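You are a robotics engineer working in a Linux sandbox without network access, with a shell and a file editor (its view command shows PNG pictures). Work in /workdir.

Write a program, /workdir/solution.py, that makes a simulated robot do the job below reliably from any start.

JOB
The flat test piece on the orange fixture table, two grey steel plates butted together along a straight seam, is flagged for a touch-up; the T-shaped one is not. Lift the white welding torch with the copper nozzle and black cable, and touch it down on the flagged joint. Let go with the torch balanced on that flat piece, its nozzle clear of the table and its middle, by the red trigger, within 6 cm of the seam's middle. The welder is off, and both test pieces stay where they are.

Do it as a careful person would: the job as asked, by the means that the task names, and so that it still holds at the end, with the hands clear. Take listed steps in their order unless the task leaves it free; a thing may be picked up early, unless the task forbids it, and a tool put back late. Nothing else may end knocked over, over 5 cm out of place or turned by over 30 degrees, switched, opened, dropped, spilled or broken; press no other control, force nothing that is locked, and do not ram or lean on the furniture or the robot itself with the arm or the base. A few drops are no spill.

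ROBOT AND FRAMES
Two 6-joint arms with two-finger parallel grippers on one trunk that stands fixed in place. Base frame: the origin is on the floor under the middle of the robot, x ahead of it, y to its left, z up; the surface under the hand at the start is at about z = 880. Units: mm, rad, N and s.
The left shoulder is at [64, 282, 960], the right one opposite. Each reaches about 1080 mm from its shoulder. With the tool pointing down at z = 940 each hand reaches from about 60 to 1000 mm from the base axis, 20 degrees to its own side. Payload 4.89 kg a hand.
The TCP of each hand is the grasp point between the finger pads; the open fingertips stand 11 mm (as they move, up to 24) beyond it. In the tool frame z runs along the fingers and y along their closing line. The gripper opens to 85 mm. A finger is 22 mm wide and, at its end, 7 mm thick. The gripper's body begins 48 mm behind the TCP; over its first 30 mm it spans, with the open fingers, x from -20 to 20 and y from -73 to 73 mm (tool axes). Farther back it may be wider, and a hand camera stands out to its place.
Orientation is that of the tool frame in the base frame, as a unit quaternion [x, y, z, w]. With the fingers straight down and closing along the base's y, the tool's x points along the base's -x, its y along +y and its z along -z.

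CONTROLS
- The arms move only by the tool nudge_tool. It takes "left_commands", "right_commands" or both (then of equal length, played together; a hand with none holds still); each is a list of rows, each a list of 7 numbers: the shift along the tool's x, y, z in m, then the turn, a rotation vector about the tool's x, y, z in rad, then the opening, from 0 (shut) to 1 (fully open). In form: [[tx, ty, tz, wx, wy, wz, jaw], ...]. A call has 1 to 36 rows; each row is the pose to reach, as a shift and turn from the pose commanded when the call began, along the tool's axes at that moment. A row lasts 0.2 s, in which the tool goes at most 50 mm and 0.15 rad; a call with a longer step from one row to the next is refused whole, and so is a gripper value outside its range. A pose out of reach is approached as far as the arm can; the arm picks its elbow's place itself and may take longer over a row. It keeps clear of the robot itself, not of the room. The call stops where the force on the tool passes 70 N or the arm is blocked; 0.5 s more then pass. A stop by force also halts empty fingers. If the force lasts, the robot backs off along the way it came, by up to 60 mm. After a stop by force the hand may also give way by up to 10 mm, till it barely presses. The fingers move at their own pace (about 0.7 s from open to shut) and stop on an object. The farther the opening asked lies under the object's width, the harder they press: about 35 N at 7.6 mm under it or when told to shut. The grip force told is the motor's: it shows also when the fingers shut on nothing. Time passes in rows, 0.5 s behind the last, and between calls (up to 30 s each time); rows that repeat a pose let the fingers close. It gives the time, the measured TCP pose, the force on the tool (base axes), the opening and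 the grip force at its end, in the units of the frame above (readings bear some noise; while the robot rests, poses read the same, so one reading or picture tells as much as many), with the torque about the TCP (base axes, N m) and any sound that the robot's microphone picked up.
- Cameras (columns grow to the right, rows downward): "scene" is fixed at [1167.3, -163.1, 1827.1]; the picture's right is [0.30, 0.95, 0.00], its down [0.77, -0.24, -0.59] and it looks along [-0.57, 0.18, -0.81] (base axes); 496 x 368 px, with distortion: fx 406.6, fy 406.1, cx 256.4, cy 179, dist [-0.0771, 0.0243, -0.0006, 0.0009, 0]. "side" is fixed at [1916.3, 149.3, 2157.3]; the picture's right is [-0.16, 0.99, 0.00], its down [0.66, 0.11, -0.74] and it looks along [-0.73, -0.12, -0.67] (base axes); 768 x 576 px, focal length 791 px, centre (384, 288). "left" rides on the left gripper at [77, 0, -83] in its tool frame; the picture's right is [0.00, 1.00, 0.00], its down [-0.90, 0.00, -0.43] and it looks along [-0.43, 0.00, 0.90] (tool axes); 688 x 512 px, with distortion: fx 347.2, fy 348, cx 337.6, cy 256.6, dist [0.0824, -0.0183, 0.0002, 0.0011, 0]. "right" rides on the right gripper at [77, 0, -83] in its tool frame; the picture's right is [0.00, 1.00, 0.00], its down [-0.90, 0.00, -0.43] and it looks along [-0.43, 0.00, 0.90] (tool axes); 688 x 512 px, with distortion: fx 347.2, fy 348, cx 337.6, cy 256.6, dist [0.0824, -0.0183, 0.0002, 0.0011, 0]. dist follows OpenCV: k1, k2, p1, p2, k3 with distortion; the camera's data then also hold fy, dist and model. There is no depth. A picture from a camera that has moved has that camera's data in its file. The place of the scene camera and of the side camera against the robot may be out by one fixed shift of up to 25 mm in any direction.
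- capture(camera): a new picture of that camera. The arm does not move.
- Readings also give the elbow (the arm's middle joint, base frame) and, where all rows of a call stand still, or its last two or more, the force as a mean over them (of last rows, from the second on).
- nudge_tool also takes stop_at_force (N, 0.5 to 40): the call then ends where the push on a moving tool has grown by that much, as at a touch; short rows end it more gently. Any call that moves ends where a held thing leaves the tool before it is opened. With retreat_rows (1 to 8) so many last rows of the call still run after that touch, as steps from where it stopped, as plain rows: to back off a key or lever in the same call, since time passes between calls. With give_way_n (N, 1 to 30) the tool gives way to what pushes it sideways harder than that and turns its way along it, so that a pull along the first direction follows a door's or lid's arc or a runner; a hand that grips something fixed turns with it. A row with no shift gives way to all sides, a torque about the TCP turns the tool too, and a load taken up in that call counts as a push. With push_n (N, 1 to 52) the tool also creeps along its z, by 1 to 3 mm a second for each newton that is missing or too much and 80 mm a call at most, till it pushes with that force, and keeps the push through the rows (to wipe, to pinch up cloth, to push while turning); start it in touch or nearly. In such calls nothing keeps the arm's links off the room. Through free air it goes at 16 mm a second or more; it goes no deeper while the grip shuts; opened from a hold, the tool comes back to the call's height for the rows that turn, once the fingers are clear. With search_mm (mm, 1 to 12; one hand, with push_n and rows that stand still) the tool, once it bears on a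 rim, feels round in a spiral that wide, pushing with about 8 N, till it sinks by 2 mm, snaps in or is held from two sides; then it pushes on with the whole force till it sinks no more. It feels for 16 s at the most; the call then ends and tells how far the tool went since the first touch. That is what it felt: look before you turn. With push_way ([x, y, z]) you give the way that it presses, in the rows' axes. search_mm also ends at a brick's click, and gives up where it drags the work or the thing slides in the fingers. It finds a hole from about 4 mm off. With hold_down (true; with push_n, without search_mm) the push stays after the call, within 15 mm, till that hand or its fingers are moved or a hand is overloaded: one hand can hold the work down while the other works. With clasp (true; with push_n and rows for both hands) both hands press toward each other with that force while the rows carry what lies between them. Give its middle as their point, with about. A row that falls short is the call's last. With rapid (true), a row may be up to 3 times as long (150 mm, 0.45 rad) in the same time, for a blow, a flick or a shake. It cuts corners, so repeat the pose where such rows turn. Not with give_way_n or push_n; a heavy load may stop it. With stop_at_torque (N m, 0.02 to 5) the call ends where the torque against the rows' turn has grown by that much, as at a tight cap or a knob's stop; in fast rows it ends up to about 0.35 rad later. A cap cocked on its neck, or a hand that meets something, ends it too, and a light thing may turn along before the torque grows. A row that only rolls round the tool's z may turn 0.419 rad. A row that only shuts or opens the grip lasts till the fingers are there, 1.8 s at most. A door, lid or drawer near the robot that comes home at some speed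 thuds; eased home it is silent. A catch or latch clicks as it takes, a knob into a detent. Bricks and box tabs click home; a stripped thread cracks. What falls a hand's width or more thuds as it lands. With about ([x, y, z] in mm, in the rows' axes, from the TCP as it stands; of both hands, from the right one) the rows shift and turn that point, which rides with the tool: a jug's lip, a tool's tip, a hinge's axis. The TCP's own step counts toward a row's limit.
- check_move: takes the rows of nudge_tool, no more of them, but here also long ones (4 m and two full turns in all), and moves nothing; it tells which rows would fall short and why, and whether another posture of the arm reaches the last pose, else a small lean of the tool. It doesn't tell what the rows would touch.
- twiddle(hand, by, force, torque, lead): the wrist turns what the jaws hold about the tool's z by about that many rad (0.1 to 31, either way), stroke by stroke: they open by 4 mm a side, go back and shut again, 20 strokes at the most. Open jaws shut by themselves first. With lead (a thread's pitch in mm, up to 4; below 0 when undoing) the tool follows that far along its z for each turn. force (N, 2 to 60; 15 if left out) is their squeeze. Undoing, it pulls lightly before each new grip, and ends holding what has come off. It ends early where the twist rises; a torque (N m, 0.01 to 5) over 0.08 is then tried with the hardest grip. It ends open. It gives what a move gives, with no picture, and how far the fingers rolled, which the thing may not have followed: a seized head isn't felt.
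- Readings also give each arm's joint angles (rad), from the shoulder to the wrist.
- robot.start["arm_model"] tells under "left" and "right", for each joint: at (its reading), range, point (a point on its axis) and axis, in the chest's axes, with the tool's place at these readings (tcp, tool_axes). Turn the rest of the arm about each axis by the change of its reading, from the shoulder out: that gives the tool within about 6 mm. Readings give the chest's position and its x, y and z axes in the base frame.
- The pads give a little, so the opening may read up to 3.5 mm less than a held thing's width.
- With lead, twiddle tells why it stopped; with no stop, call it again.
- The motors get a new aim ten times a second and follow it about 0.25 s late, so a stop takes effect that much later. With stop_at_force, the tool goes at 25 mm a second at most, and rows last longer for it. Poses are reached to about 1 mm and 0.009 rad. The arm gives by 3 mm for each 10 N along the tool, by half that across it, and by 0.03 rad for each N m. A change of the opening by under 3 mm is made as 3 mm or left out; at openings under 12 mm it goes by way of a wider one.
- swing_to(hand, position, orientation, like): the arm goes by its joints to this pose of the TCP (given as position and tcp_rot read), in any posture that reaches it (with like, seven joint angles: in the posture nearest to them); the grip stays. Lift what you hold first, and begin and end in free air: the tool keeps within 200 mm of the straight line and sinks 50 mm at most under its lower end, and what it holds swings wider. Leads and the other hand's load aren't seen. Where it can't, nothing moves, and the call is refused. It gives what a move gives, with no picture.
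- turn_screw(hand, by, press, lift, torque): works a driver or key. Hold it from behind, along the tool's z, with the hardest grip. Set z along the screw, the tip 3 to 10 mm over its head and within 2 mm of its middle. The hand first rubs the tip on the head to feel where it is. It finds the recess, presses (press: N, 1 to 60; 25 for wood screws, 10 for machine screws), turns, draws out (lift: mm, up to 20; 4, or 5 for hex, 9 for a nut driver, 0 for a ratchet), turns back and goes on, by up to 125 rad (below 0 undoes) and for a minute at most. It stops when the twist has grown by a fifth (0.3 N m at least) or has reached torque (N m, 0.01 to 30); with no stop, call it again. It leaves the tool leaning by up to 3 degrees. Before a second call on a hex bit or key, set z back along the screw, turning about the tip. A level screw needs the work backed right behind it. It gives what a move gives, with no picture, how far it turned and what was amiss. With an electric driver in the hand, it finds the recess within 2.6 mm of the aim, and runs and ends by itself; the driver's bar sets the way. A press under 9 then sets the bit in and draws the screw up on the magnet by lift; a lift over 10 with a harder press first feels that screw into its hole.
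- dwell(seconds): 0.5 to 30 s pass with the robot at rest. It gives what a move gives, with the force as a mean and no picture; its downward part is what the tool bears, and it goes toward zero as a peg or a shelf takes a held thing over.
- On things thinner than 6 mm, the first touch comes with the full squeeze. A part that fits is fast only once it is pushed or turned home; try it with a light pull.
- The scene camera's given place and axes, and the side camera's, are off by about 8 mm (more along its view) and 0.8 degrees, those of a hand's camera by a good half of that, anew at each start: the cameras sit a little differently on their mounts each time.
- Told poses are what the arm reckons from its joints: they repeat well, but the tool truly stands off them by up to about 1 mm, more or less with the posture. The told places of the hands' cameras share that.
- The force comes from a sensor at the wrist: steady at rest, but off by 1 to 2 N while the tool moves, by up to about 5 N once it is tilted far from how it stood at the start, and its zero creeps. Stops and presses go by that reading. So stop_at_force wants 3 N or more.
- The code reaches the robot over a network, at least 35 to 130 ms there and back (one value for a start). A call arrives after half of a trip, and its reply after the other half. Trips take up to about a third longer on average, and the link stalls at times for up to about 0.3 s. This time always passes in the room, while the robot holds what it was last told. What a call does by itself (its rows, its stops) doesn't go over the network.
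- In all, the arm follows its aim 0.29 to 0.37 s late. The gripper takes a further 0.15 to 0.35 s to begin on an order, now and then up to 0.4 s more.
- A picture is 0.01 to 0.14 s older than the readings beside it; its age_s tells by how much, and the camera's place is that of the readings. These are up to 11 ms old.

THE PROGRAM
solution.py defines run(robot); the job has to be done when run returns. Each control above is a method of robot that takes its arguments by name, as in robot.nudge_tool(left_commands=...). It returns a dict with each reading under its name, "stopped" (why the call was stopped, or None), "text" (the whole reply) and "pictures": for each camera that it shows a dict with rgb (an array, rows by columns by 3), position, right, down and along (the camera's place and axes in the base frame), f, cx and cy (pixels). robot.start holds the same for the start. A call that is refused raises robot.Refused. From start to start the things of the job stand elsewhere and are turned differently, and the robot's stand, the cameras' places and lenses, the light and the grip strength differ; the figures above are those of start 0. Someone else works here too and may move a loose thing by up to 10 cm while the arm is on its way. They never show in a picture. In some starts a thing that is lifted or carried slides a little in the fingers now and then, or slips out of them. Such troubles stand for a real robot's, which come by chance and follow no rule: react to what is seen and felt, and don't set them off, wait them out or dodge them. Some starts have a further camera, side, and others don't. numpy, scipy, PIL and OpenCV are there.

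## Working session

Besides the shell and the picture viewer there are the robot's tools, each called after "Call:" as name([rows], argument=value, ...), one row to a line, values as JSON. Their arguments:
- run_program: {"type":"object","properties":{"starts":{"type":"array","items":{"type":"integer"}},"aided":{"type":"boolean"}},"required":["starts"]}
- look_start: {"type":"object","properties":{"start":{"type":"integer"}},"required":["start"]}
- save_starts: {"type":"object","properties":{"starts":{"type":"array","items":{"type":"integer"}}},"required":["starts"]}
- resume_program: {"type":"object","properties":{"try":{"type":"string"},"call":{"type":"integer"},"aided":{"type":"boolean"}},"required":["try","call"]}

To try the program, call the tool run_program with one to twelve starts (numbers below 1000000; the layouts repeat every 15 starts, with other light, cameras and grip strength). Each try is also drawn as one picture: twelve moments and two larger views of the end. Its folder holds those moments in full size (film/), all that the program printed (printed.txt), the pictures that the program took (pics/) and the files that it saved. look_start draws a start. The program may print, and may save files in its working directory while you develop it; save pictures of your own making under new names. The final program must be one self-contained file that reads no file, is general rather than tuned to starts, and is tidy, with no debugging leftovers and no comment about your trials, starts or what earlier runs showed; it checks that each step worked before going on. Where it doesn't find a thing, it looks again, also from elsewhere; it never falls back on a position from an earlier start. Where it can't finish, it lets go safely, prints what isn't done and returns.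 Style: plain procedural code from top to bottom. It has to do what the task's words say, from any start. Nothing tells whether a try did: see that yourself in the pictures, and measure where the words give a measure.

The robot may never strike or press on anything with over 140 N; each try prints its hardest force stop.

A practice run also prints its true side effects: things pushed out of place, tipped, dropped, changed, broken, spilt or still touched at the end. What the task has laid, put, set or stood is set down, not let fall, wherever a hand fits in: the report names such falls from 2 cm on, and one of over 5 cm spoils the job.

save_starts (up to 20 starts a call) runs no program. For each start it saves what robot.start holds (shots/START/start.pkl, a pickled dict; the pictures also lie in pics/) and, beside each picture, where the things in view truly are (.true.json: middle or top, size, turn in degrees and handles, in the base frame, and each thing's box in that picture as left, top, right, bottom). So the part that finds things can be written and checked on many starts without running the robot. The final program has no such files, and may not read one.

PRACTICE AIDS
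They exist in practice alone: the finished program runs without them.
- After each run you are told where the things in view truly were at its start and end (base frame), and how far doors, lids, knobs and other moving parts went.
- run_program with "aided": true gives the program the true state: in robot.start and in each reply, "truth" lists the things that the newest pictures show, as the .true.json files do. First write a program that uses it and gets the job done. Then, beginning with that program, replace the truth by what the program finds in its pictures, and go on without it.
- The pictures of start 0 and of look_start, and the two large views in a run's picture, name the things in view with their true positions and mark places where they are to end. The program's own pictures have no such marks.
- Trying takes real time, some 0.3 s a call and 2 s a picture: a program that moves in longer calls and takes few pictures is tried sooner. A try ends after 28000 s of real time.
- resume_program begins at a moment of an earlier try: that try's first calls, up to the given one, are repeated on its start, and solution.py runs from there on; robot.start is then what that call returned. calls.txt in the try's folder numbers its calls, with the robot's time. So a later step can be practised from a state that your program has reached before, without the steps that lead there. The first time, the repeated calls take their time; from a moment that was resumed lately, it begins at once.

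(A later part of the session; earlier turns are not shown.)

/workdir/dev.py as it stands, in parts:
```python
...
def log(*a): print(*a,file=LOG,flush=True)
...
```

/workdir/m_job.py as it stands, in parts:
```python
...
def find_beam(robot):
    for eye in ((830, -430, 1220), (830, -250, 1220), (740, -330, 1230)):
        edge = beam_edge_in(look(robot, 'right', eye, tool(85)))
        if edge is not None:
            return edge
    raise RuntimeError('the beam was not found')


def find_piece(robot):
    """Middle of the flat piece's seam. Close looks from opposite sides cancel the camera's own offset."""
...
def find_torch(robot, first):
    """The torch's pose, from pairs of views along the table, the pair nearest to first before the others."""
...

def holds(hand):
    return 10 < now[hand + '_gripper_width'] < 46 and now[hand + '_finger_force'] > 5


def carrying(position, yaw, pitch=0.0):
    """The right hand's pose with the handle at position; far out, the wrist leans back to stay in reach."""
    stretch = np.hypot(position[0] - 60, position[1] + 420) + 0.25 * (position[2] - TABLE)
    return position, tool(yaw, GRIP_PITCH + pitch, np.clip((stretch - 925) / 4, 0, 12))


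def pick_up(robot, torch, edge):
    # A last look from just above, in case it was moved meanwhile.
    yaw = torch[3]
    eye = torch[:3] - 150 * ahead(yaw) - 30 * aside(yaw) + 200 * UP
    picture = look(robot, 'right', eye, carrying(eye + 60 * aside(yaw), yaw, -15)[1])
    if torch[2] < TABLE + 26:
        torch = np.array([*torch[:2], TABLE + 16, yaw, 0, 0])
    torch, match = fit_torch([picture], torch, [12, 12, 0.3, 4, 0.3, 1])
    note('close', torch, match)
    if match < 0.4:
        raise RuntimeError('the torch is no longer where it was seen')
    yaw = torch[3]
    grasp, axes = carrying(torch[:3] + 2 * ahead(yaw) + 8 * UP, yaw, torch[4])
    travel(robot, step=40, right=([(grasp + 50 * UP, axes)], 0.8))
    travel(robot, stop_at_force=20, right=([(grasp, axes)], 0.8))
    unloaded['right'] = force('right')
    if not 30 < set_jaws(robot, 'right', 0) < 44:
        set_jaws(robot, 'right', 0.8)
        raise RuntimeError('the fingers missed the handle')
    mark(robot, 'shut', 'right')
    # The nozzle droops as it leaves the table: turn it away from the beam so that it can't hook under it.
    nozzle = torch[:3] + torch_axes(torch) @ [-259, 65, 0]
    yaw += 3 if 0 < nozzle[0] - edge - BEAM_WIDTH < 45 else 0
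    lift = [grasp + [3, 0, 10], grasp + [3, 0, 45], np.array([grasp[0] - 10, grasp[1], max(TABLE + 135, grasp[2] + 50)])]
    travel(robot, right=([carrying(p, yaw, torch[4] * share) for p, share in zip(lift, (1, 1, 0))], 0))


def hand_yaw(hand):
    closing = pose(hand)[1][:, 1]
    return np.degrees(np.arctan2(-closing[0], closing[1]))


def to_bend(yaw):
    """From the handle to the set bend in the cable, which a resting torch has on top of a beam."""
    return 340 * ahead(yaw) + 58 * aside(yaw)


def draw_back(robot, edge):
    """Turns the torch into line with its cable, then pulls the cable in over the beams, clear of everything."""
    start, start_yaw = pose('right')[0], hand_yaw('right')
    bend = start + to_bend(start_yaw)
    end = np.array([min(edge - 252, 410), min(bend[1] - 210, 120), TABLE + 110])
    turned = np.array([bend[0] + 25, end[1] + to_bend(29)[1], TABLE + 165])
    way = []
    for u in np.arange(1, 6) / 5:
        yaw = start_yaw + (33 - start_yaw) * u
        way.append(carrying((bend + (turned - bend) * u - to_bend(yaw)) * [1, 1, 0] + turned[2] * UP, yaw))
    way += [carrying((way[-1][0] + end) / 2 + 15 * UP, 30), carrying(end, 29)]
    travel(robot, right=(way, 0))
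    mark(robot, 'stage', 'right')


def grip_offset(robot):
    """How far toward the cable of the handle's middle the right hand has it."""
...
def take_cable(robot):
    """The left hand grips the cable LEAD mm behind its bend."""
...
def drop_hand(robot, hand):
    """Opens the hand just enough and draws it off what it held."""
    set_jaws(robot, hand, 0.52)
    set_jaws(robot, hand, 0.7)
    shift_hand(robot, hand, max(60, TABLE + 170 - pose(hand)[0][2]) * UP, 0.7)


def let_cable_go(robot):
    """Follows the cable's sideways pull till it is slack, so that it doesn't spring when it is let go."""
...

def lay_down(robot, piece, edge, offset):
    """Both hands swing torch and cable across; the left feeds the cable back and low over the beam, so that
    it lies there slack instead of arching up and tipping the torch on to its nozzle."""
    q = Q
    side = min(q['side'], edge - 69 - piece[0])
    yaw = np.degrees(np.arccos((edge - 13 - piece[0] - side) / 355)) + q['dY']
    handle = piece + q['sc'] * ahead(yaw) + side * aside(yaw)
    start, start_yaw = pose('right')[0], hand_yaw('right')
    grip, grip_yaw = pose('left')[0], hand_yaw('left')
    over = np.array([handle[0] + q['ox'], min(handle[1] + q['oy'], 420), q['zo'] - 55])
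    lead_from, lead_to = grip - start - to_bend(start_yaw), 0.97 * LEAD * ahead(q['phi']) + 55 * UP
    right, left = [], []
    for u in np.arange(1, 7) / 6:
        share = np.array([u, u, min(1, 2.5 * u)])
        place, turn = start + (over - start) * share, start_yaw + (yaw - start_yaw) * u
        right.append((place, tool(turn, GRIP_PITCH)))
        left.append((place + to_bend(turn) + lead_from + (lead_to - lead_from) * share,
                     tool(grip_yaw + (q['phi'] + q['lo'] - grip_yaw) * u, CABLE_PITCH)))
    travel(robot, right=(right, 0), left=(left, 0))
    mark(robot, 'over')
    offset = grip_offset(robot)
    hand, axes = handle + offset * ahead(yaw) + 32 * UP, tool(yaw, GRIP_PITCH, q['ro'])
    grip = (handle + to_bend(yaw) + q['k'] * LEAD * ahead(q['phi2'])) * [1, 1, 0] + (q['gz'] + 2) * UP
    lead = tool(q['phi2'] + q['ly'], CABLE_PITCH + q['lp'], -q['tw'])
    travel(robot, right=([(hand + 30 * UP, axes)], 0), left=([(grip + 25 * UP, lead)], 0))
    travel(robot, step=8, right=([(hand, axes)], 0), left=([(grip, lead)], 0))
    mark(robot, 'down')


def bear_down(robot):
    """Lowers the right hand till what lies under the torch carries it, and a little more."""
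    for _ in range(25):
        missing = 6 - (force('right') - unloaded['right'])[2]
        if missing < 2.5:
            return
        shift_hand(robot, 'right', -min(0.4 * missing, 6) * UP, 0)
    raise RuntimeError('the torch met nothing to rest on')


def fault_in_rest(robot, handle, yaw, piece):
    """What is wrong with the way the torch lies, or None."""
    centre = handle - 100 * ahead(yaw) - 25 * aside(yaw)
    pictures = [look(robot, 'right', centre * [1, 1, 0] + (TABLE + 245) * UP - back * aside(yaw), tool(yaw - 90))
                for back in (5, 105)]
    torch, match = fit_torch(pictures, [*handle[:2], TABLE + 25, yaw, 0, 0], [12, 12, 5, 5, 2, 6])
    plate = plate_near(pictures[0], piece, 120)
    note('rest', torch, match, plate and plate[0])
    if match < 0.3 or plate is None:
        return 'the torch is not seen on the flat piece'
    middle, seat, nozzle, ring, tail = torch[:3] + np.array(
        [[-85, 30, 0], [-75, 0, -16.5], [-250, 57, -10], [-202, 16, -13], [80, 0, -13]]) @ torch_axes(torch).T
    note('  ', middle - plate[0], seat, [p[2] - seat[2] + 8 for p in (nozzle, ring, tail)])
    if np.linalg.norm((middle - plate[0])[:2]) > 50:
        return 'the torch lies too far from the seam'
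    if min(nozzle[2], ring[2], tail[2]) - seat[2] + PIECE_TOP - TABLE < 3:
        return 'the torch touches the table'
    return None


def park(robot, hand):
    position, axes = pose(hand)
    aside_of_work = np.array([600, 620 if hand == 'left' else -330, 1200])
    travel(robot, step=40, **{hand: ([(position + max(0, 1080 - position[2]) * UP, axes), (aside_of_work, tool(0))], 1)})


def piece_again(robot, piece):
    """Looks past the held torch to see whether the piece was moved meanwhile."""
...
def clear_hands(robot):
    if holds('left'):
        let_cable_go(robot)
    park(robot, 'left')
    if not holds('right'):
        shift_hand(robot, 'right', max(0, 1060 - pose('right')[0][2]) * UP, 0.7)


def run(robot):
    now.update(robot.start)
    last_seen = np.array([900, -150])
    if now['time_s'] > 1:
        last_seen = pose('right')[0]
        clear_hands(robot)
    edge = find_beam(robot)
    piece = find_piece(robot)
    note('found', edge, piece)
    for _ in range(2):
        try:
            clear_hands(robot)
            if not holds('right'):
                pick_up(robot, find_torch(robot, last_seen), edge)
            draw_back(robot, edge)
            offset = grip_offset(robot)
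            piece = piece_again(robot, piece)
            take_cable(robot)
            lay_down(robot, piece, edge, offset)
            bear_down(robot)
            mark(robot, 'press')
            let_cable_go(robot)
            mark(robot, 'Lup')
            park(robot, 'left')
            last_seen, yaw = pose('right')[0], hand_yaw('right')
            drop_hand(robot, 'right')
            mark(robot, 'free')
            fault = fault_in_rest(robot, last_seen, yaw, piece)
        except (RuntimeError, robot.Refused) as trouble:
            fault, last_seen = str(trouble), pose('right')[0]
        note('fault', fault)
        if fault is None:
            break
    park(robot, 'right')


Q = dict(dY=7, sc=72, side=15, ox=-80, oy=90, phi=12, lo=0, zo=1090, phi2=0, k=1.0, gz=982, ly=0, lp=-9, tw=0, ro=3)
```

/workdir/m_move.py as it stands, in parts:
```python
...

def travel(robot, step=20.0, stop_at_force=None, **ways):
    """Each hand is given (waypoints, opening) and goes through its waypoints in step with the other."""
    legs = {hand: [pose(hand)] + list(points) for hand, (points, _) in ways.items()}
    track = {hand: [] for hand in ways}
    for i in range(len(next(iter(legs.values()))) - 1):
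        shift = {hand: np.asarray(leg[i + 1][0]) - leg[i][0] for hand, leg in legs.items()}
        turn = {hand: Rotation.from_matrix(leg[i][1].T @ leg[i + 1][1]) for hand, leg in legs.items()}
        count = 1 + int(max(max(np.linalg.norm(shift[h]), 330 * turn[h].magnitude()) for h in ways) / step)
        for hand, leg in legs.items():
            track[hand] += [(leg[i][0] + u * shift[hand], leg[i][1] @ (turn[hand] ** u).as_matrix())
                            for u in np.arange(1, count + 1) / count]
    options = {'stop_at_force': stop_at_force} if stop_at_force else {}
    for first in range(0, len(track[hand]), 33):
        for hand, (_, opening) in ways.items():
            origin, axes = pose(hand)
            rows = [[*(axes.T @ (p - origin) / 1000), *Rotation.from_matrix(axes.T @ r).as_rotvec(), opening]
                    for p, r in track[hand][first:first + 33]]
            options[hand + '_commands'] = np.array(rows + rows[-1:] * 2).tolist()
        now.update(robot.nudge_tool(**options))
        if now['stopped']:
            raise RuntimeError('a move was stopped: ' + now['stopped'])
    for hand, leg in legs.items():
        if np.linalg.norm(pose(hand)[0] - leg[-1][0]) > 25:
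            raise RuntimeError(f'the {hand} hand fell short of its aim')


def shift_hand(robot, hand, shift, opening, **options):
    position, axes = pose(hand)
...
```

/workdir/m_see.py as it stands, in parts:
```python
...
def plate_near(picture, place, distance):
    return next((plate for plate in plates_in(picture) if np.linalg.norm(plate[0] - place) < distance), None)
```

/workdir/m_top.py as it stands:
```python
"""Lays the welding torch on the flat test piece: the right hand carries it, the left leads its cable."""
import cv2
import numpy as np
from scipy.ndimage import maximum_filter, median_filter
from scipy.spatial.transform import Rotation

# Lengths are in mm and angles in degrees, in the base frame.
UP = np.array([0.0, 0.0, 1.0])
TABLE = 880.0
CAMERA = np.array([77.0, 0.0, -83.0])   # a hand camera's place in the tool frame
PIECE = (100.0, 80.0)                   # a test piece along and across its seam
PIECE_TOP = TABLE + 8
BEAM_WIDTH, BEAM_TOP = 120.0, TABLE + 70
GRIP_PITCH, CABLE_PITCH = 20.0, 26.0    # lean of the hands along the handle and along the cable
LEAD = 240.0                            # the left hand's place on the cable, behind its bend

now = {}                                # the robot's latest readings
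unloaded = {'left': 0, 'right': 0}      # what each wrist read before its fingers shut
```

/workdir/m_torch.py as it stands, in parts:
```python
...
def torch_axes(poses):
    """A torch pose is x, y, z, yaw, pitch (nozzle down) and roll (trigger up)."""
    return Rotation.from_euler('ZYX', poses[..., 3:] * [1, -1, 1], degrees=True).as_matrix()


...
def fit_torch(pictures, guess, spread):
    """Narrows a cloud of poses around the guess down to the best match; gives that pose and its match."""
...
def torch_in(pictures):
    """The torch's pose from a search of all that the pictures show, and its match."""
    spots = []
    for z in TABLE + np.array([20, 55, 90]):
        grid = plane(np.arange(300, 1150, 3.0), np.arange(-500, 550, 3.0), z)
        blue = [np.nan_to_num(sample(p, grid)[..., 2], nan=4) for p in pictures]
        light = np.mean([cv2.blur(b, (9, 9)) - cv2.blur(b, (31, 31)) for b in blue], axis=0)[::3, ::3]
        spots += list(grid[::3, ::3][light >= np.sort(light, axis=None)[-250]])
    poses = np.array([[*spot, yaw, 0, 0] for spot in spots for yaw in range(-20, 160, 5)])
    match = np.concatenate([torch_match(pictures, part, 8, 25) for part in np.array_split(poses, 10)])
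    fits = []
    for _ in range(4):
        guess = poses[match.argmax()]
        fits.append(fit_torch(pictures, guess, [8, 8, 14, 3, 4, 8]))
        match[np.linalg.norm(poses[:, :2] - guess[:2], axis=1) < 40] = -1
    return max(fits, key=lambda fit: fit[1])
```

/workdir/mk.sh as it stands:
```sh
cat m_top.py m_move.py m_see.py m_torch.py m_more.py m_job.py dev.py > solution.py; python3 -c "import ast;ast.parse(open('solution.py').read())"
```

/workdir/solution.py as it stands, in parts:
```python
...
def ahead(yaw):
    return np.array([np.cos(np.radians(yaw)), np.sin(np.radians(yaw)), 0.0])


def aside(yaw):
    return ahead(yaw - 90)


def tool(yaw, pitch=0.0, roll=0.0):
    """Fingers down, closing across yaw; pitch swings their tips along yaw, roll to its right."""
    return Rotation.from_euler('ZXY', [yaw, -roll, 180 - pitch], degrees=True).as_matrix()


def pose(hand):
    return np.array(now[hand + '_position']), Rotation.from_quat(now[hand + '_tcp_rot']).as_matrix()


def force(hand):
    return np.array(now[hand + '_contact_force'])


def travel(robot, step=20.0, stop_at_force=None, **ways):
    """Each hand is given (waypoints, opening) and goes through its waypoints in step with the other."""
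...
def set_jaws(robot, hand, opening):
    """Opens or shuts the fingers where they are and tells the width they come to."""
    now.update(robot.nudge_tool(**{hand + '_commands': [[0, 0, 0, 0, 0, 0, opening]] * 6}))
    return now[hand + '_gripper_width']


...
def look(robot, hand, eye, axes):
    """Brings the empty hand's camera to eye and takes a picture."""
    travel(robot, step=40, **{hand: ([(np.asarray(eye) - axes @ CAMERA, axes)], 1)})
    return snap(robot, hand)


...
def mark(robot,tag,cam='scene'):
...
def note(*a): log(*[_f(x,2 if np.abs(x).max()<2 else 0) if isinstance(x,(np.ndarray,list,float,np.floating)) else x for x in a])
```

```bash
cd /workdir && ls runs | tail -30; for d in runs/027*; do echo == $d; cut -c1-230 $d/log.txt | grep -E "^(found|stage|grip|over|down|press|Lup|free|fault)" ; done | head -150
```

```text
015_start6
016_start6
017_start6
018_start6
019_start13
019_start2
019_start4
019_start5
020_start4
021_start4
022_start12
022_start4
023_start19
023_start21
023_start27
024_start21
025_start21
026_start30
027_start31
027_start32
027_start33
027_start35
027_start37
027_start38
027_start39
027_start40
027_start41
027_start43
027_start44
028_start0
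== runs/027_start31
found 604 502,198,888
stage  c22 t48 R 353,34,988 w36 F 12.0,2.1,-12.6 T 351,32,973 ypr 28.9,7.8,12.2 clr 61 nz 951 s4 sag14 g27
grip   c33 t65 R 353,34,988 w36 F 11.5,2.3,-12.7 L 918,130,1002 w16 F -1.6,0.8,0.2
over   c35 t74 R 443,359,1035 w36 F -0.6,0.5,-11.4 L 755,743,1090 w24 F 9.0,-6.4,-2.7 T 443,357,1017 ypr 84.8,14.9,10.9 clr 73 nz 966 s6 sag16 g27
down   c39 t80 R 523,270,924 w36 F -2.0,3.0,-3.0 L 850,603,986 w22 F 3.5,-1.5,5.9 T 524,267,907 ypr 85.1,1.2,8.0 clr 20 nz 908 s4 sag17 g27 d 26
press  c45 t87 R 523,271,918 w36 F -0.2,3.9,5.1 L 850,602,986 w22 F 4.2,-2.0,4.8 T 524,268,903 ypr 84.8,-4.0,7.4 clr 38 nz 924 s2 sag15 g26 d 29
Lup    c52 t98 R 524,270,919 w36 F -0.9,2.7,6.6 T 525,268,903 ypr 84.0,-3.0,6.9 clr 33 nz 920 s1 sag16 g27 d 27
free   c57 t110 T 526,266,906 ypr 80.7,0.6,-3.4 clr 10 nz 901 d 25
fault None
== runs/027_start32
found 657 542,58,888
stage  c22 t47 R 406,-15,986 w37 F 10.9,2.9,-12.5 T 406,-16,975 ypr 28.3,9.2,6.3 clr 51 nz 943 s2 sag11 g32
grip   c33 t64 R 406,-15,987 w37 F 9.9,3.1,-13.5 L 970,80,1000 w14 F -1.9,-2.5,0.0
over   c34 t71 R 486,217,1031 w36 F 0.1,0.1,-11.7 L 816,591,1090 w21 F 13.0,-11.6,-0.8 T 487,216,1018 ypr 82.4,12.1,5.7 clr 81 nz 974 s3 sag12 g32
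down   c38 t76 R 566,130,923 w36 F -2.7,2.8,-6.3 L 905,458,984 w18 F -1.8,-6.0,5.5 T 568,129,911 ypr 83.0,4.7,6.3 clr 7 nz 897 s2 sag11 g31 d 25
press  c43 t82 R 567,131,915 w36 F -3.9,3.9,4.1 L 905,458,984 w18 F -1.9,-6.2,5.2 T 569,130,905 ypr 82.5,-0.2,5.7 clr 22 nz 910 s1 sag10 g31 d 25
Lup    c51 t94 R 568,131,915 w36 F 0.7,1.9,4.0 T 570,130,905 ypr 80.8,-0.1,5.2 clr 21 nz 909 s0 sag10 g31 d 25
free   c56 t106 T 570,130,907 ypr 78.4,1.0,-9.8 clr 3 nz 896 d 23
fault the torch touches the table
stage  c75 t139 R 405,116,988 w36 F 4.1,0.4,-12.0 T 407,116,976 ypr 29.4,10.0,-9.2 clr 33 nz 930 s1 sag12 g33
grip   c94 t166 R 406,116,988 w36 F 4.4,1.4,-12.3 L 967,164,1068 w18 F 1.4,-0.4,0.0
over   c95 t174 R 484,217,1037 w36 F -0.6,-0.8,-13.0 L 823,593,1091 w17 F 15.8,-11.1,-0.4 T 486,218,1025 ypr 82.1,8.6,-9.8 clr 88 nz 984 s1 sag12 g33
down   c99 t179 R 566,128,920 w36 F -1.1,1.1,-13.0 L 905,457,986 w20 F 0.4,-1.4,8.8 T 567,129,910 ypr 82.9,0.3,-12.7 clr 6 nz 900 s-1 sag10 g33 d 22
press  c103 t183 R 566,128,915 w36 F -0.2,4.3,3.7 L 905,457,986 w20 F 0.4,-1.7,8.8 T 568,129,906 ypr 82.6,-1.5,-12.7 clr 10 nz 903 s-1 sag9 g33 d 21
Lup    c111 t196 R 568,128,916 w36 F 0.8,-0.5,4.9 T 569,128,906 ypr 80.0,0.1,-12.7 clr 3 nz 897 s-1 sag10 g33 d 22
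free   c116 t210 T 571,128,906 ypr 77.4,0.1,-16.9 clr -1 nz 894 d 22
fault the torch touches the table
== runs/027_start33
found 660 509,-63,888
stage  c22 t50 R 408,-71,987 w36 F 8.5,2.4,-11.6 T 411,-70,973 ypr 28.9,8.2,12.1 clr 59 nz 949 s-1 sag14 g27
fault the left hand fell short of its aim
fault the left hand fell short of its aim
== runs/027_start35
found 664 547,171,888
fault a move was stopped: stopped in row 6 (right hand): the held thing left the tool; the commanded pose is now the measured one
stage  c35 t66 R 412,-14,989 w36 F 7.8,1.5,-11.9 T 409,-16,979 ypr 29.0,8.5,11.0 clr 63 nz 953 s5 sag9 g29
grip   c46 t82 R 412,-13,989 w36 F 7.8,1.1,-12.0 L 977,47,996 w16 F 0.7,0.0,1.8
over   c48 t92 R 492,329,1035 w36 F -0.3,1.1,-11.3 L 820,708,1087 w29 F 15.5,-11.7,-3.8 T 492,326,1023 ypr 82.7,14.2,9.8 clr 81 nz 974 s6 sag11 g29
down   c52 t97 R 571,242,921 w36 F -1.3,-0.3,-10.9 L 913,571,985 w30 F 4.4,-1.8,2.8 T 572,239,912 ypr 82.5,5.1,6.3 clr 6 nz 896 s4 sag8 g29 d 28
press  c57 t102 R 572,243,913 w36 F -2.3,-0.7,6.0 L 913,571,985 w30 F 5.0,-2.3,2.2 T 573,239,905 ypr 82.4,-0.2,5.7 clr 22 nz 910 s3 sag7 g29 d 28
Lup    c61 t109 R 573,243,913 w36 F 1.5,1.1,5.3 T 574,239,905 ypr 81.2,0.0,5.8 clr 21 nz 909 s3 sag8 g29 d 27
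free   c66 t120 T 574,238,907 ypr 80.7,2.2,-0.6 clr 7 nz 898 d 26
fault None
== runs/027_start37
found 662 562,273,888
fault a move was stopped: stopped in row 12 (right hand): the held thing left the tool; the commanded pose is now the measured one
stage  c36 t69 R 412,-30,991 w39 F 9.3,3.5,-12.1 T 408,-34,992 ypr 28.7,4.5,23.5 clr 105 nz 990 s5 sag-2 g37
grip   c47 t85 R 412,-30,991 w39 F 8.6,3.5,-11.9 L 975,93,999 w16 F -4.3,-1.5,0.6
over   c49 t95 R 504,421,1035 w36 F -1.2,-0.2,-11.3 L 813,801,1091 w22 F 16.6,-9.9,-4.0 T 505,417,1029 ypr 85.3,16.7,9.8 clr 76 nz 970 s6 sag4 g36
down   c53 t100 R 582,343,920 w36 F -3.6,1.2,-9.2 L 908,678,985 w20 F 3.6,-1.9,7.7 T 583,338,917 ypr 85.0,7.8,7.5 clr 0 nz 891 s5 sag3 g37
press  c59 t107 R 583,344,907 w36 F -1.6,2.7,4.1 L 907,678,985 w20 F 3.4,-2.4,6.6 T 584,339,906 ypr 84.8,0.3,6.3 clr 21 nz 909 s5 sag1 g37 d 26
Lup    c67 t119 R 583,344,907 w36 F -2.3,1.4,3.8 T 584,339,906 ypr 84.7,0.5,5.7 clr 19 nz 908 s5 sag1 g37 d 26
free   c72 t131 T 583,339,907 ypr 83.8,1.9,-2.3 clr 7 nz 898 d 25
fault None
== runs/027_start38
found 666 472,12,888
stage  c22 t49 R 413,-61,986 w37 F 9.5,2.1,-12.2 T 409,-64,974 ypr 28.2,11.2,8.0 clr 43 nz 935 s7 sag11 g32
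grip   c33 t67 R 412,-61,986 w36 F 9.8,2.2,-12.4 L 974,32,1002 w16 F -2.0,-1.2,0.4
over   c34 t74 R 432,165,1033 w36 F 3.5,2.5,-10.6 L 842,503,1091 w23 F 11.0,-12.0,-0.2 T 431,160,1020 ypr 67.8,10.7,7.5 clr 91 nz 983 s7 sag12 g32
down   c38 t80 R 510,68,924 w36 F 1.2,4.1,-5.2 L 926,372,986 w17 F -3.2,-5.9,8.3 T 509,63,912 ypr 68.6,5.5,6.9 clr 5 nz 895 s6 sag11 g32 d 31
press  c44 t86 R 510,68,915 w36 F 3.0,4.0,4.3 L 926,372,986 w17 F -3.1,-6.5,9.7 T 509,64,905 ypr 68.2,-0.2,6.3 clr 22 nz 910 s4 sag9 g32 d 30
Lup    c52 t100 R 511,68,914 w36 F 3.5,1.8,4.6 T 510,63,905 ypr 67.1,-0.0,5.7 clr 21 nz 909 s5 sag9 g32 d 30
free   c57 t113 T 514,63,908 ypr 61.9,3.3,0.0 clr 4 nz 895 d 27
fault None
== runs/027_start39
found 602 515,49,888
stage  c22 t48 R 351,-19,990 w36 F 10.8,3.0,-12.4 T 349,-20,978 ypr 28.8,3.3,9.2 clr 82 nz 971 s3 sag11 g39
grip   c33 t66 R 351,-19,990 w36 F 9.6,2.4,-12.9 L 915,77,995 w14 F -1.7,-1.9,0.9
over   c34 t73 R 451,210,1030 w36 F -0.8,-1.8,-11.8 L 757,590,1092 w18 F 14.9,-10.4,1.0 T 452,206,1014 ypr 87.4,14.7,9.7 clr 70 nz 963 s8 sag15 g40
down   c38 t78 R 534,129,923 w36 F -5.0,0.5,-2.6 L 846,457,984 w16 F -1.2,-5.0,5.8 T 535,126,910 ypr 87.2,4.0,7.5 clr 10 nz 899 s4 sag13 g40 d 23
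press  c43 t84 R 534,130,917 w36 F -5.0,0.8,4.6 L 846,457,984 w16 F -1.5,-5.0,5.2 T 536,127,905 ypr 87.5,-0.0,6.9 clr 22 nz 910 s2 sag12 g40 d 23
Lup    c51 t97 R 536,129,917 w36 F -1.1,0.9,3.3 T 537,126,905 ypr 85.9,-0.1,6.3 clr 22 nz 910 s3 sag11 g39 d 23
free   c56 t109 T 537,125,906 ypr 83.1,0.4,-11.0 clr 4 nz 897 d 20
fault the torch touches the table
stage  c75 t143 R 351,115,989 w37 F 5.3,1.3,-11.6 T 350,114,972 ypr 29.3,11.4,-7.5 clr 25 nz 922 s4 sag16 g42
grip   c92 t168 R 351,115,989 w37 F 5.1,1.2,-12.1 L 912,181,1063 w17 F -0.7,-2.0,1.4
over   c93 t174 R 453,238,1036 w36 F -0.3,-0.4,-13.0 L 760,619,1088 w25 F 17.6,-11.9,-0.5 T 454,236,1017 ypr 87.6,9.8,-10.4 clr 74 nz 971 s5 sag18 g41
down   c97 t180 R 534,152,923 w36 F -2.6,0.1,-8.3 L 847,486,985 w23 F 1.3,0.1,8.0 T 536,151,907 ypr 87.1,0.9,-13.3 clr 0 nz 894 s2 sag16 g41 d 26
press  c102 t185 R 534,153,916 w36 F -0.1,3.3,4.0 L 846,485,986 w23 F 0.3,-0.4,8.0 T 536,152,902 ypr 86.7,-4.3,-13.3 clr 18 nz 910 s-0 sag14 g40 d 28
Lup    c109 t196 R 536,152,916 w36 F 1.3,0.0,4.6 T 537,151,902 ypr 84.9,-3.9,-13.9 clr 16 nz 908 s0 sag14 g41 d 28
free   c114 t209 T 538,150,905 ypr 81.8,-1.6,-22.3 clr 1 nz 896 d 29
fault the torch touches the table
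== runs/027_start40
found 668 537,280,888
stage  c22 t48 R 410,33,988 w36 F 6.2,2.4,-11.5 T 409,32,975 ypr 28.9,8.2,12.1 clr 61 nz 951 s3 sag12 g22
grip   c33 t65 R 410,33,988 w36 F 5.9,2.1,-11.4 L 975,105,1001 w16 F -2.0,-1.7,1.1
over   c35 t75 R 484,420,1036 w36 F -1.2,1.2,-10.4 L 826,792,1089 w25 F 15.4,-12.7,-4.1 T 485,419,1019 ypr 80.1,17.5,10.9 clr 64 nz 958 s6 sag15 g22
down   c39 t80 R 564,348,921 w36 F -2.9,0.9,-6.6 L 919,675,984 w30 F 5.5,-0.9,4.3 T 566,347,909 ypr 80.3,3.1,7.5 clr 13 nz 902 s1 sag12 g21 d 24
press  c43 t84 R 564,349,917 w36 F -2.7,2.1,5.7 L 918,674,985 w29 F 4.7,-1.6,4.8 T 565,348,905 ypr 80.2,-0.3,6.9 clr 23 nz 911 s0 sag11 g22 d 25
Lup    c49 t94 R 565,348,916 w36 F -1.5,-0.4,5.2 T 566,348,905 ypr 79.1,-0.2,6.3 clr 22 nz 910 s0 sag11 g22 d 25
free   c54 t105 T 565,347,907 ypr 79.5,2.0,0.0 clr 8 nz 899 d 23
fault None
== runs/027_start41
found 654 472,114,888
stage  c22 t47 R 403,-65,991 w36 F 9.3,1.7,-12.3 T 404,-65,964 ypr 29.1,10.2,13.8 clr 43 nz 933 s4 sag26 g27
grip   c33 t64 R 403,-65,991 w36 F 8.7,1.3,-12.3 L 959,6,1012 w15 F -2.2,1.2,-0.4
over   c35 t73 R 429,267,1035 w33 F 3.7,2.6,-10.3 L 820,618,1091 w24 F 10.2,-13.5,-0.8 T 431,269,1002 ypr 69.1,7.4,-2.3 clr 77 nz 971 s2 sag33 g22
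down   c39 t79 R 510,182,937 w33 F -1.6,2.5,20.8 L 912,482,986 w19 F 1.4,-0.3,7.0 T 512,181,903 ypr 69.0,-5.1,-4.6 clr 31 nz 920 s-3 sag34 g28 d 24
press  c40 t79 R 510,182,937 w33 F -1.6,2.5,20.8 L 912,482,986 w19 F 1.4,-0.3,7.0 T 512,181,903 ypr 69.0,-5.1,-4.6 clr 31 nz 920 s-3 sag34 g28 d 24
Lup    c47 t90 R 511,182,937 w33 F 0.3,2.3,19.1 T 514,181,903 ypr 68.4,-5.2,-5.2 clr 31 nz 920 s-3 sag34 g28 d 23
free   c52 t102 T 519,180,906 ypr 65.1,1.2,-1.7 clr 9 nz 900 d 19
fault None
== runs/027_start43
found 658 501,179,888
stage  c22 t47 R 407,31,990 w36 F 9.2,1.7,-12.4 T 407,31,979 ypr 29.1,7.9,9.2 clr 63 nz 954 s2 sag11 g34
grip   c33 t63 R 407,31,990 w36 F 7.7,1.6,-12.8 L 972,122,997 w14 F 2.0,0.9,-0.3
over   c34 t71 R 452,335,1032 w36 F 0.2,-0.3,-11.8 L 824,691,1090 w22 F 13.8,-13.9,-1.4 T 453,334,1018 ypr 75.2,15.1,9.2 clr 71 nz 965 s4 sag13 g33
down   c38 t76 R 533,244,922 w36 F -0.9,0.7,-8.3 L 913,561,985 w30 F 0.2,-0.9,5.9 T 534,244,911 ypr 75.4,4.7,6.9 clr 7 nz 897 s1 sag11 g33 d 27
press  c43 t81 R 533,245,915 w36 F 0.5,3.9,4.1 L 913,561,984 w30 F -1.7,-2.0,6.0 T 534,245,905 ypr 75.3,-0.1,6.3 clr 22 nz 910 s-1 sag10 g33 d 27
Lup    c51 t93 R 535,244,916 w36 F 2.2,-1.2,5.6 T 536,244,906 ypr 72.9,0.5,5.7 clr 19 nz 908 s-1 sag9 g33 d 27
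free   c56 t105 T 539,244,910 ypr 64.6,4.1,-3.4 clr -2 nz 891 d 29
fault the torch touches the table
stage  c75 t138 R 410,118,989 w36 F 5.9,1.4,-12.1 T 408,116,990 ypr 28.9,8.3,-2.8 clr 61 nz 955 s2 sag-1 g35
grip   c86 t154 R 409,118,990 w36 F 4.7,0.7,-12.5 L 972,198,1032 w18 F -1.0,-1.2,0.6
over   c87 t161 R 452,335,1035 w36 F -1.0,-0.7,-11.6 L 822,692,1093 w26 F 12.9,-11.5,-0.3 T 452,333,1035 ypr 74.7,7.6,-2.9 clr 109 nz 1003 s2 sag-0 g35
down   c91 t166 R 534,249,921 w36 F -2.5,-1.1,-11.0 L 913,561,985 w18 F 4.5,-2.4,6.0 T 534,247,921 ypr 75.0,6.3,-5.7 clr -2 nz 892 s2 sag-1 g35
press  c97 t173 R 535,250,906 w36 F -2.5,2.1,5.3 L 913,561,984 w18 F 5.2,-2.7,5.3 T 535,247,907 ypr 75.0,1.6,-5.2 clr 5 nz 897 s2 sag-1 g35 d 22
Lup    c105 t185 R 536,249,906 w36 F 0.0,-0.1,4.9 T 536,247,907 ypr 73.7,1.8,-5.2 clr 4 nz 896 s2 sag-1 g34 d 23
free   c110 t197 T 539,246,906 ypr 70.1,0.9,-3.4 clr 9 nz 900 d 24
fault None
== runs/027_start44
found 666 482,27,888
stage  c22 t49 R 412,-12,989 w36 F 10.7,1.9,-12.0 T 409,-14,976 ypr 29.2,7.1,11.6 clr 66 nz 956 s5 sag12 g31
grip   c33 t67 R 412,-12,989 w36 F 11.0,1.9,-12.7 L 976,80,1000 w16 F -0.5,-0.7,-0.7
over   c34 t73 R 439,180,1032 w36 F 3.2,2.8,-11.1 L 840,525,1093 w21 F 12.0,-12.7,-0.3 T 438,177,1016 ypr 70.7,13.5,10.4 clr 77 nz 970 s7 sag14 g32
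down   c38 t79 R 519,90,923 w36 F 0.9,5.0,-3.7 L 925,394,983 w16 F -3.2,-6.6,4.9 T 519,87,910 ypr 70.7,4.1,7.5 clr 10 nz 899 s4 sag12 g31 d 26
press  c43 t84 R 520,91,916 w36 F 0.5,5.5,3.1 L 925,394,983 w16 F -2.2,-6.4,4.5 T 520,88,905 ypr 70.6,-0.0,6.9 clr 22 nz 910 s2 sag11 g31 d 27
Lup    c50 t96 R 522,90,916 w36 F 3.9,1.6,2.4 T 522,87,905 ypr 68.8,-0.1,6.3 clr 22 nz 910 s2 sag11 g32 d 26
free   c55 t108 T 526,88,910 ypr 61.0,4.0,-5.7 clr -3 nz 890 d 23
fault the torch touches the table
stage  c74 t142 R 410,118,989 w36 F 5.5,0.5,-12.4 T 406,116,990 ypr 28.6,9.7,-8.1 clr 50 nz 946 s4 sag-2 g33
grip   c93 t170 R 410,118,989 w36 F 7.2,1.4,-11.9 L 973,170,1068 w18 F -2.2,0.0,-0.1
over   c94 t176 R 437,180,1035 w36 F 1.2,1.1,-13.2 L 843,528,1092 w17 F 12.7,-8.7,0.6 T 436,176,1036 ypr 70.3,6.6,-9.8 clr 107 nz 1003 s4 sag-2 g32
down   c98 t181 R 519,91,920 w36 F 1.1,2.4,-13.0 L 924,393,992 w17 F -0.3,-2.4,21.9 T 518,87,923 ypr 70.5,1.1,-12.7 clr 16 nz 910 s4 sag-3 g33
press  c103 t187 R 520,90,906 w36 F 1.9,1.0,7.0 L 924,393,993 w17 F -1.1,-2.4,21.4 T 519,87,908 ypr 70.6,1.9,-12.1 clr -2 nz 892 s3 sag-2 g33 d 22
Lup    c111 t200 R 520,90,906 w36 F -0.5,-0.7,8.4 T 519,86,908 ypr 69.2,2.1,-12.1 clr -3 nz 891 s4 sag-2 g33 d 23
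free   c116 t213 T 524,86,907 ypr 63.9,1.4,-8.0 clr 3 nz 896 d 23
fault the torch touches the table
```

```bash
cd /workdir && ls runs/027_start43 runs/027_start43/film | head -40; cat dl.py | head -30; cat trest.py | head -30
```

```text
runs/027_start43:
calls.txt
film
film.png
log.txt
pics
printed.txt
rec.pkl
solution.py

runs/027_start43/film:
00_0s.png
01_22s.png
02_47s.png
03_71s.png
04_81s.png
05_93s.png
06_105s.png
07_125s.png
08_152s.png
09_167s.png
10_185s.png
11_207s.png
import glob,pickle,numpy as np,cv2,os
from lib import load
def caps(run):
    """captures of a run in order: (picture, record)"""
    d=glob.glob(f'/workdir/runs/{run}')[0]; E=[e for e in pickle.load(open(d+'/rec.pkl','rb')) if e['call']=='capture']
    F=[f[:-4] for f in sorted(glob.glob(d+'/pics/*.png')) if not os.path.basename(f).startswith('000')]
    return [(load(f),e) for f,e in zip(F,E)]
import sys,json,time
from dl import *
for f in ('m_top','m_move','m_see','m_torch'): exec(open(f+'.py').read().replace('fit > 0.5','fit > 0.25').replace('np.ptp(face)))','np.ptp(face), fit[i, j]))'))
def rests():
    for run in sorted(glob.glob('runs/02[3467]_*'))+sorted(glob.glob('runs/029*'))+sorted(glob.glob('runs/0[3-9]*')):
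        C=caps(run[5:])
        for i,(c,e) in enumerate(C):
            if e.get('tag')=='free_' and i+2<len(C): yield run[5:],[C[i+1][0],C[i+2][0]],C[i+1][1]
        if '026' in run: yield run[5:],[C[-2][0],C[-1][0]],dict(T={'butt joint test piece':dict(centre=[447,124,884])},torch=None)
if __name__=='__main__':
  ims=[]
  for run,P,e in rests():
    pc=e['T'].get('butt joint test piece',{}).get('centre',[0,0,0]); ims.append(P[0]['rgb'][:400,::,::-1])
    print(run,*[' '.join(f'({m[0]-pc[0]:.0f},{m[1]-pc[1]:.0f}) {ft:.2f}' for m,y,fl,ft in plates_in(p) if np.linalg.norm(m-pc)<200)+' |' for p in P])
  cv2.imwrite('/tmp/a.png',np.vstack([np.hstack(ims[i:i+2]) for i in (2,4)]))
```

View /workdir/start0/pics/000_side.png

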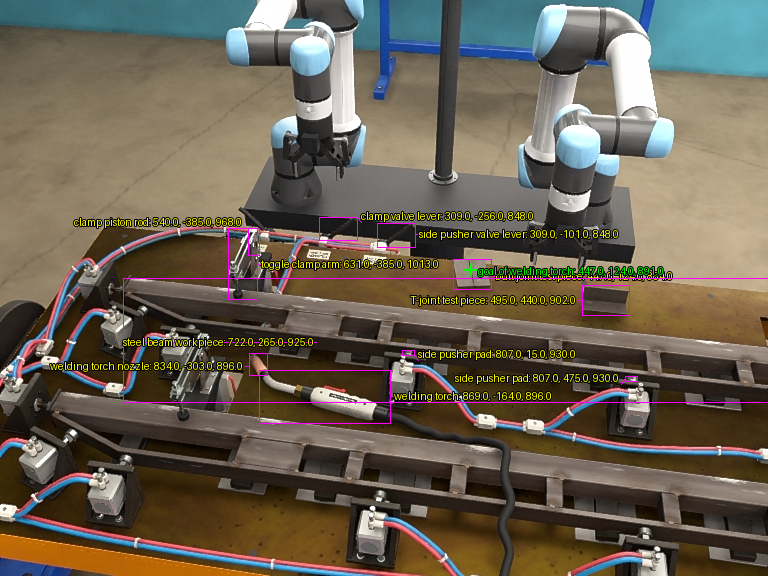

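View /workdir/runs/027_start43/film.png

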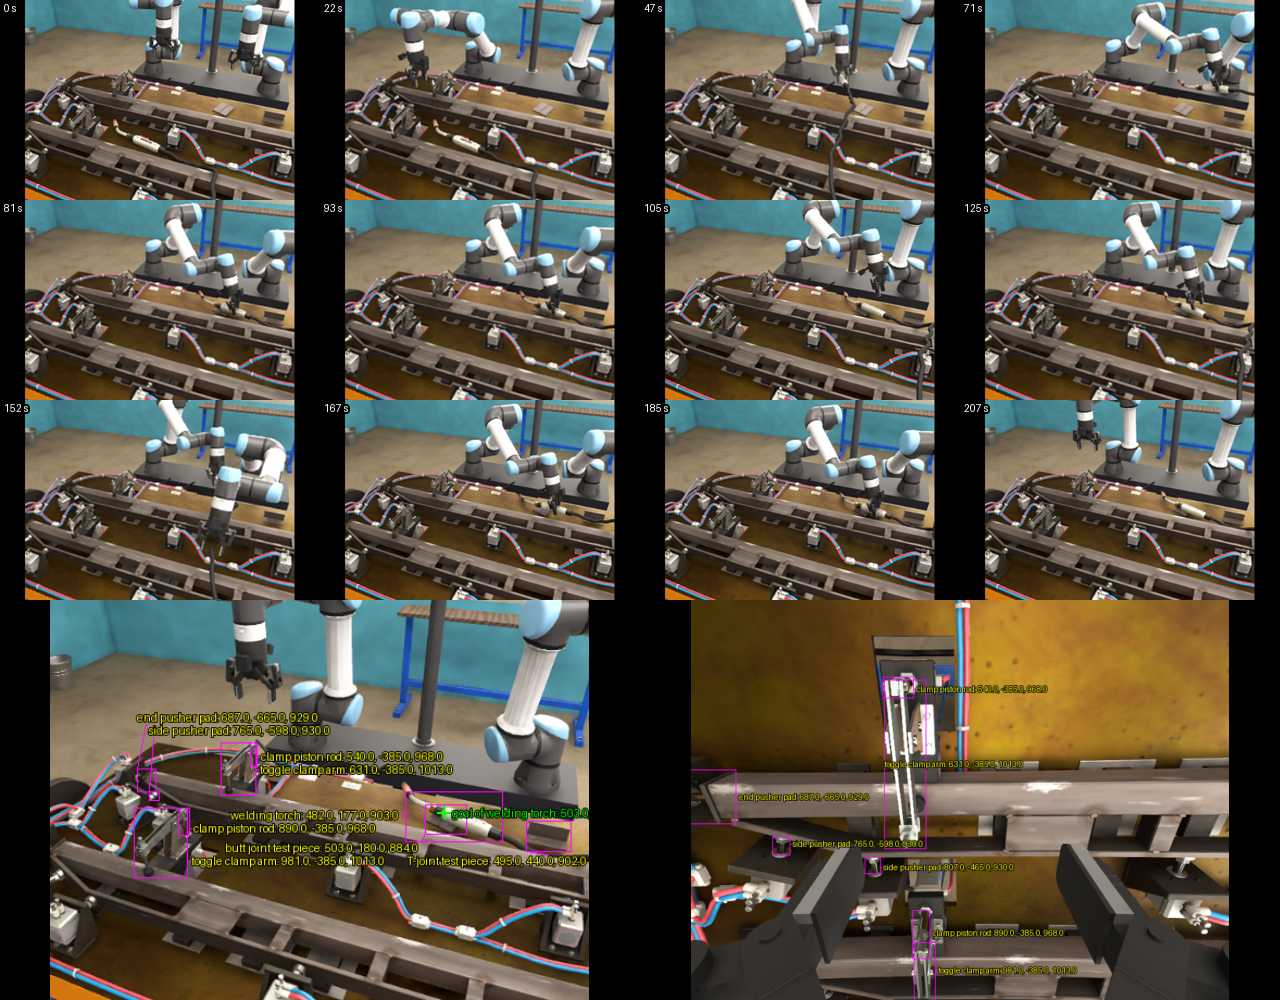

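```bash
cd /workdir && cp m_job.py m_job_v1.py && python3 - <<'E'
s=open('m_job.py').read()
a=s.index('def pick_up'); b=s.index('def hand_yaw')
s=s[:a]+'''def pick_up(robot, torch, edge, piece):
    # A last look from just above, in case it was moved meanwhile.
    yaw = torch[3]
    eye = torch[:3] - 150 * ahead(yaw) - 30 * aside(yaw) + 200 * UP
    picture = look(robot, 'right', eye, carrying(eye + 60 * aside(yaw), yaw, -15)[1])
    if torch[2] < TABLE + 45 and abs(torch[4]) < 7:
        on_piece = np.linalg.norm((torch[:3] - 70 * ahead(yaw) - piece)[:2]) < 75
        torch = np.array([*torch[:2], (PIECE_TOP if on_piece else TABLE) + 16.5, yaw, 0, 0])
    torch, match = fit_torch([picture], torch, [12, 12, 0.3, 4, 0.3, 1])
    note('close', torch, match)
    if match < 0.4:
        raise RuntimeError('the torch is no longer where it was seen')
    # Gripped with a sideways lean, the torch turns its bent neck upward when the hand comes upright.
    yaw = torch[3]
    grasp, axes = torch[:3] + 2 * ahead(yaw) + 8 * UP, tool(yaw, GRIP_PITCH + torch[4], GRIP_LEAN)
    travel(robot, step=40, right=([(grasp - 50 * axes[:, 2], axes)], 0.75))
    travel(robot, stop_at_force=20, right=([(grasp, axes)], 0.75))
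    unloaded['right'] = force('right')
    if not 30 < set_jaws(robot, 'right', 0) < 44:
        drop_hand(robot, 'right')
        raise RuntimeError('the fingers missed the handle')
    mark(robot, 'shut', 'right')
    # The nozzle droops as it leaves the table: turn it away from the beam so that it can't hook under it.
    nozzle = torch[:3] + torch_axes(torch) @ [-259, 65, 0]
    yaw += 3 if 0 < nozzle[0] - edge - BEAM_WIDTH < 45 else 0
    axes = tool(yaw, GRIP_PITCH + torch[4], GRIP_LEAN)
    above = np.array([grasp[0] - 10, grasp[1], max(TABLE + 135, grasp[2] + 50)])
    travel(robot, right=([(grasp + [3, 0, 10], axes), (grasp + [3, 0, 45], axes), carrying(above, yaw)], 0))


'''+s[b:]
s=s.replace("min(bend[1] - 210, 120)","np.clip(bend[1] - 210, 40, q_stage)").replace("q_stage","Q['ys']")
a=s.index('def lay_down'); b=s.index('def bear_down')
s=s[:a]+'''def lay_down(robot, piece, edge):
    """Both hands swing torch and cable across; the left feeds the cable back and low over the beam, so that
    it lies there slack instead of arching up and tipping the torch on to its nozzle."""
    q = {k: np.interp(piece[1], (60, 270), v) if isinstance(v, tuple) else v for k, v in Q.items()}
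    side = min(q['side'], edge - 69 - piece[0])
    yaw = np.degrees(np.arccos((edge - 13 - piece[0] - side) / 355)) + q['dY']
    handle = piece + q['sc'] * ahead(yaw) + side * aside(yaw)
    start, start_yaw = pose('right')[0], hand_yaw('right')
    grip, grip_yaw = pose('left')[0], hand_yaw('left')
    over = np.array([handle[0] + q['ox'], min(handle[1] + q['oy'], 420), q['zo'] - 55])
    lead_from, lead_to = grip - start - to_bend(start_yaw), 0.97 * LEAD * ahead(q['phi']) + q['dz'] * UP
    right, left = [], []
    for u in np.arange(1, 7) / 6:
        share = np.array([u, u, min(1, 2.5 * u)])
        place, turn = start + (over - start) * share, start_yaw + (yaw + q['oY'] - start_yaw) * u
        right.append((place, tool(turn, GRIP_PITCH)))
        left.append((place + to_bend(turn) + lead_from + (lead_to - lead_from) * share,
                     tool(grip_yaw + (q['phi'] + q['lo'] - grip_yaw) * u, CABLE_PITCH + q['lpo'] * u)))
    travel(robot, right=(right, 0), left=(left, 0))
    mark(robot, 'over')
    hand, axes = handle + grip_offset(robot) * ahead(yaw) + 36 * UP, tool(yaw, GRIP_PITCH, q['ro'])
    grip = (handle + to_bend(yaw) + q['k'] * LEAD * ahead(q['phi2'])) * [1, 1, 0] + (q['gz'] + 2) * UP
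    lead = tool(q['phi2'] + q['ly'], CABLE_PITCH + q['lp'], -q['tw'])
    travel(robot, right=([(hand + 30 * UP, axes)], 0), left=([(grip + 25 * UP, lead)], 0))
    travel(robot, step=8, right=([(hand, axes)], 0), left=([(grip, lead)], 0))
    mark(robot, 'down')


'''+s[b:]
a=s.index('def fault_in_rest'); b=s.index('def park')
s=s[:a]+'''def check_rest(robot, piece):
    """Looks at the torch just let go: where the piece is now, and what is wrong with the way it lies, or None."""
    handle, yaw = pose('right')[0] * [1, 1, 0], hand_yaw('right')
    centre = handle - 100 * ahead(yaw) - 25 * aside(yaw)
    pictures = [look(robot, 'right', centre + (TABLE + 245) * UP - back * aside(yaw), tool(yaw - 90)) for back in (5, 105)]
    torch, match = fit_torch(pictures, [*handle[:2], TABLE + 25, yaw, 0, 0], [12, 12, 5, 5, 2, 6])
    plate = plate_near(pictures[0], piece, 120) or plate_near(pictures[1], piece, 120)
    note('rest', torch, match, plate and plate[0])
    if match < 0.3 or plate is None:
        return piece, 'the torch is not seen on the flat piece'
    middle, seat, nozzle, ring, tail = torch[:3] + np.array(
        [[-85, 30, 0], [-75, 0, -16.5], [-250, 57, -10], [-202, 16, -13], [80, 0, -13]]) @ torch_axes(torch).T
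    note('  ', middle - plate[0], seat, [p[2] - seat[2] + 8 for p in (nozzle, ring, tail)])
    if np.linalg.norm((middle - plate[0])[:2]) > 50 or np.linalg.norm((seat - plate[0])[:2]) > 35:
        return plate[0], 'the torch lies too far from the seam'
    if min(nozzle[2], ring[2], tail[2]) - seat[2] + PIECE_TOP - TABLE < 3:
        return piece, 'the torch touches the table'
    return piece, None


'''+s[b:]
a=s.index('def run(')
s=s[:a]+'''def run(robot):
    now.update(robot.start)
    last_seen = np.array([900, -150])
    edge = find_beam(robot)
    piece = find_piece(robot)
    note('found', edge, piece)
    for _ in range(Q['tries']):
        try:
            clear_hands(robot)
            if not holds('right'):
                pick_up(robot, find_torch(robot, last_seen), edge, piece)
            draw_back(robot, edge)
            piece = piece_again(robot, piece)
            take_cable(robot)
            lay_down(robot, piece, edge)
            bear_down(robot)
            mark(robot, 'press')
            let_cable_go(robot)
            mark(robot, 'Lup')
            park(robot, 'left')
            last_seen = pose('right')[0]
            drop_hand(robot, 'right')
            mark(robot, 'free')
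            piece, fault = check_rest(robot, piece)
        except (RuntimeError, robot.Refused) as trouble:
            fault, last_seen = str(trouble), pose('right')[0]
        note('fault', fault)
        if fault is None:
            break
    if not holds('right'):
        park(robot, 'right')


Q = dict(tries=2, ys=60, dY=7, sc=75, side=13, ox=(-10, -40), oy=(120, 90), oY=-9, phi=(32, 8), dz=35, lo=13, lpo=(8, 2), zo=1105,
         phi2=(2, 5), k=(1.05, 1.02), gz=975, ly=0, lp=-9, tw=(12, -5), ro=1)
'''
open('m_job.py','w').write(s)
t=open('m_top.py').read()
t=t.replace("LEAD = 240.0 ","GRIP_LEAN = 10.0                        # and of the right hand to its side as it grips\nLEAD = 230.0 ")
open('m_top.py','w').write(t)
t=open('m_see.py').read().replace('fit > 0.5','fit > 0.45'); open('m_see.py','w').write(t)
t=open('m_torch.py').read().replace('range(-20, 160, 5)','range(-40, 160, 5)'); open('m_torch.py','w').write(t)
E
sh mk.sh; grep -n "GRIP_LEAN\|LEAD =" solution.py | head; grep -h "^torch\|^close" runs/027*/log.txt
```

```text
15:GRIP_LEAN = 10.0                        # and of the right hand to its side as it grips
16:LEAD = 230.0                            # the left hand's place on the cable, behind its bend
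321:    grasp, axes = torch[:3] + 2 * ahead(yaw) + 8 * UP, tool(yaw, GRIP_PITCH + torch[4], GRIP_LEAN)
332:    axes = tool(yaw, GRIP_PITCH + torch[4], GRIP_LEAN)
torch 857,-85,896,80,-0,-2 0.59
close 860,-84,895,81,0,1 0.73
torch 911,-136,896,80,-1,-2 0.66
close 913,-135,894,80,-1,5 0.75
torch 568,128,908,78,-0,-11 0.76
close 568,128,907,78,-1,-23 0.75
torch 914,-185,897,80,2,5 0.71
close 914,-189,895,80,-2,6 0.73
torch 917,-136,894,79,-1,-6 0.65
close 917,-134,894,80,0,5 0.74
torch 922,-132,897,79,2,-1 0.64
close 922,-131,894,79,2,2 0.75
torch 913,-80,887,80,-1,-0 0.55
close 914,-81,894,80,2,10 0.71
torch 778,-46,973,52,7,20 0.45
close 783,-47,971,51,6,27 0.54
torch 915,-181,885,79,1,4 0.70
close 913,-182,893,79,-1,0 0.71
torch 862,-136,902,80,-1,-5 0.66
close 864,-134,898,80,-0,5 0.76
torch 536,125,911,83,-1,-8 0.76
close 537,125,910,83,-1,-14 0.74
torch 914,-85,882,80,-1,-3 0.56
close 913,-85,892,81,3,11 0.73
torch 912,-188,909,80,2,3 0.71
close 910,-187,909,81,5,7 0.73
torch 910,-88,887,80,-2,-4 0.56
close 911,-86,895,81,2,4 0.73
torch 535,241,905,65,4,-4 0.70
close 538,245,899,65,3,3 0.73
torch 916,-135,886,80,-2,-7 0.67
close 918,-134,893,81,2,0 0.74
torch 530,88,903,62,3,-2 0.69
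close 532,88,898,62,3,-3 0.74
```

```bash
cd /workdir && python3 - <<'E'
s=open('m_job.py').read()
s=s.replace("[12, 12, 0.3, 4, 0.3, 1]","[12, 12, 0, 4, 0, 4]")
a=s.index('def holds'); b=s.index('def carrying')
h=s[a:b]; s=s[:a]+s[b:]
s=s.replace("""    if not holds('right'):
        raise RuntimeError('the torch has slipped out of the hand')
""","")
open('m_job.py','w').write(s)
t=open('m_move.py').read()
t=t.replace("def travel(",h+"def travel(")
t=t.replace("""            raise RuntimeError(f'the {hand} hand fell short of its aim')
""","""            raise RuntimeError(f'the {hand} hand fell short of its aim')
        if ways[hand][1] == 0 and not holds(hand):
            raise RuntimeError(f'the {hand} hand has lost its hold')
""")
open('m_move.py','w').write(t)
E
sh mk.sh
cat > sm.sh <<'E'
#!/bin/sh
# brief summary of runs
for d in $(ls -d runs/$1* | sort -t t -k3 -n); do s=${d##*start}; echo "== $s L$((s%15))"; grep -E "^(${2:-found|over|Lup|free|fault|  })" $d/log.txt | cut -c1-190; done
E
chmod +x sm.sh
```

```text
(no output)
```

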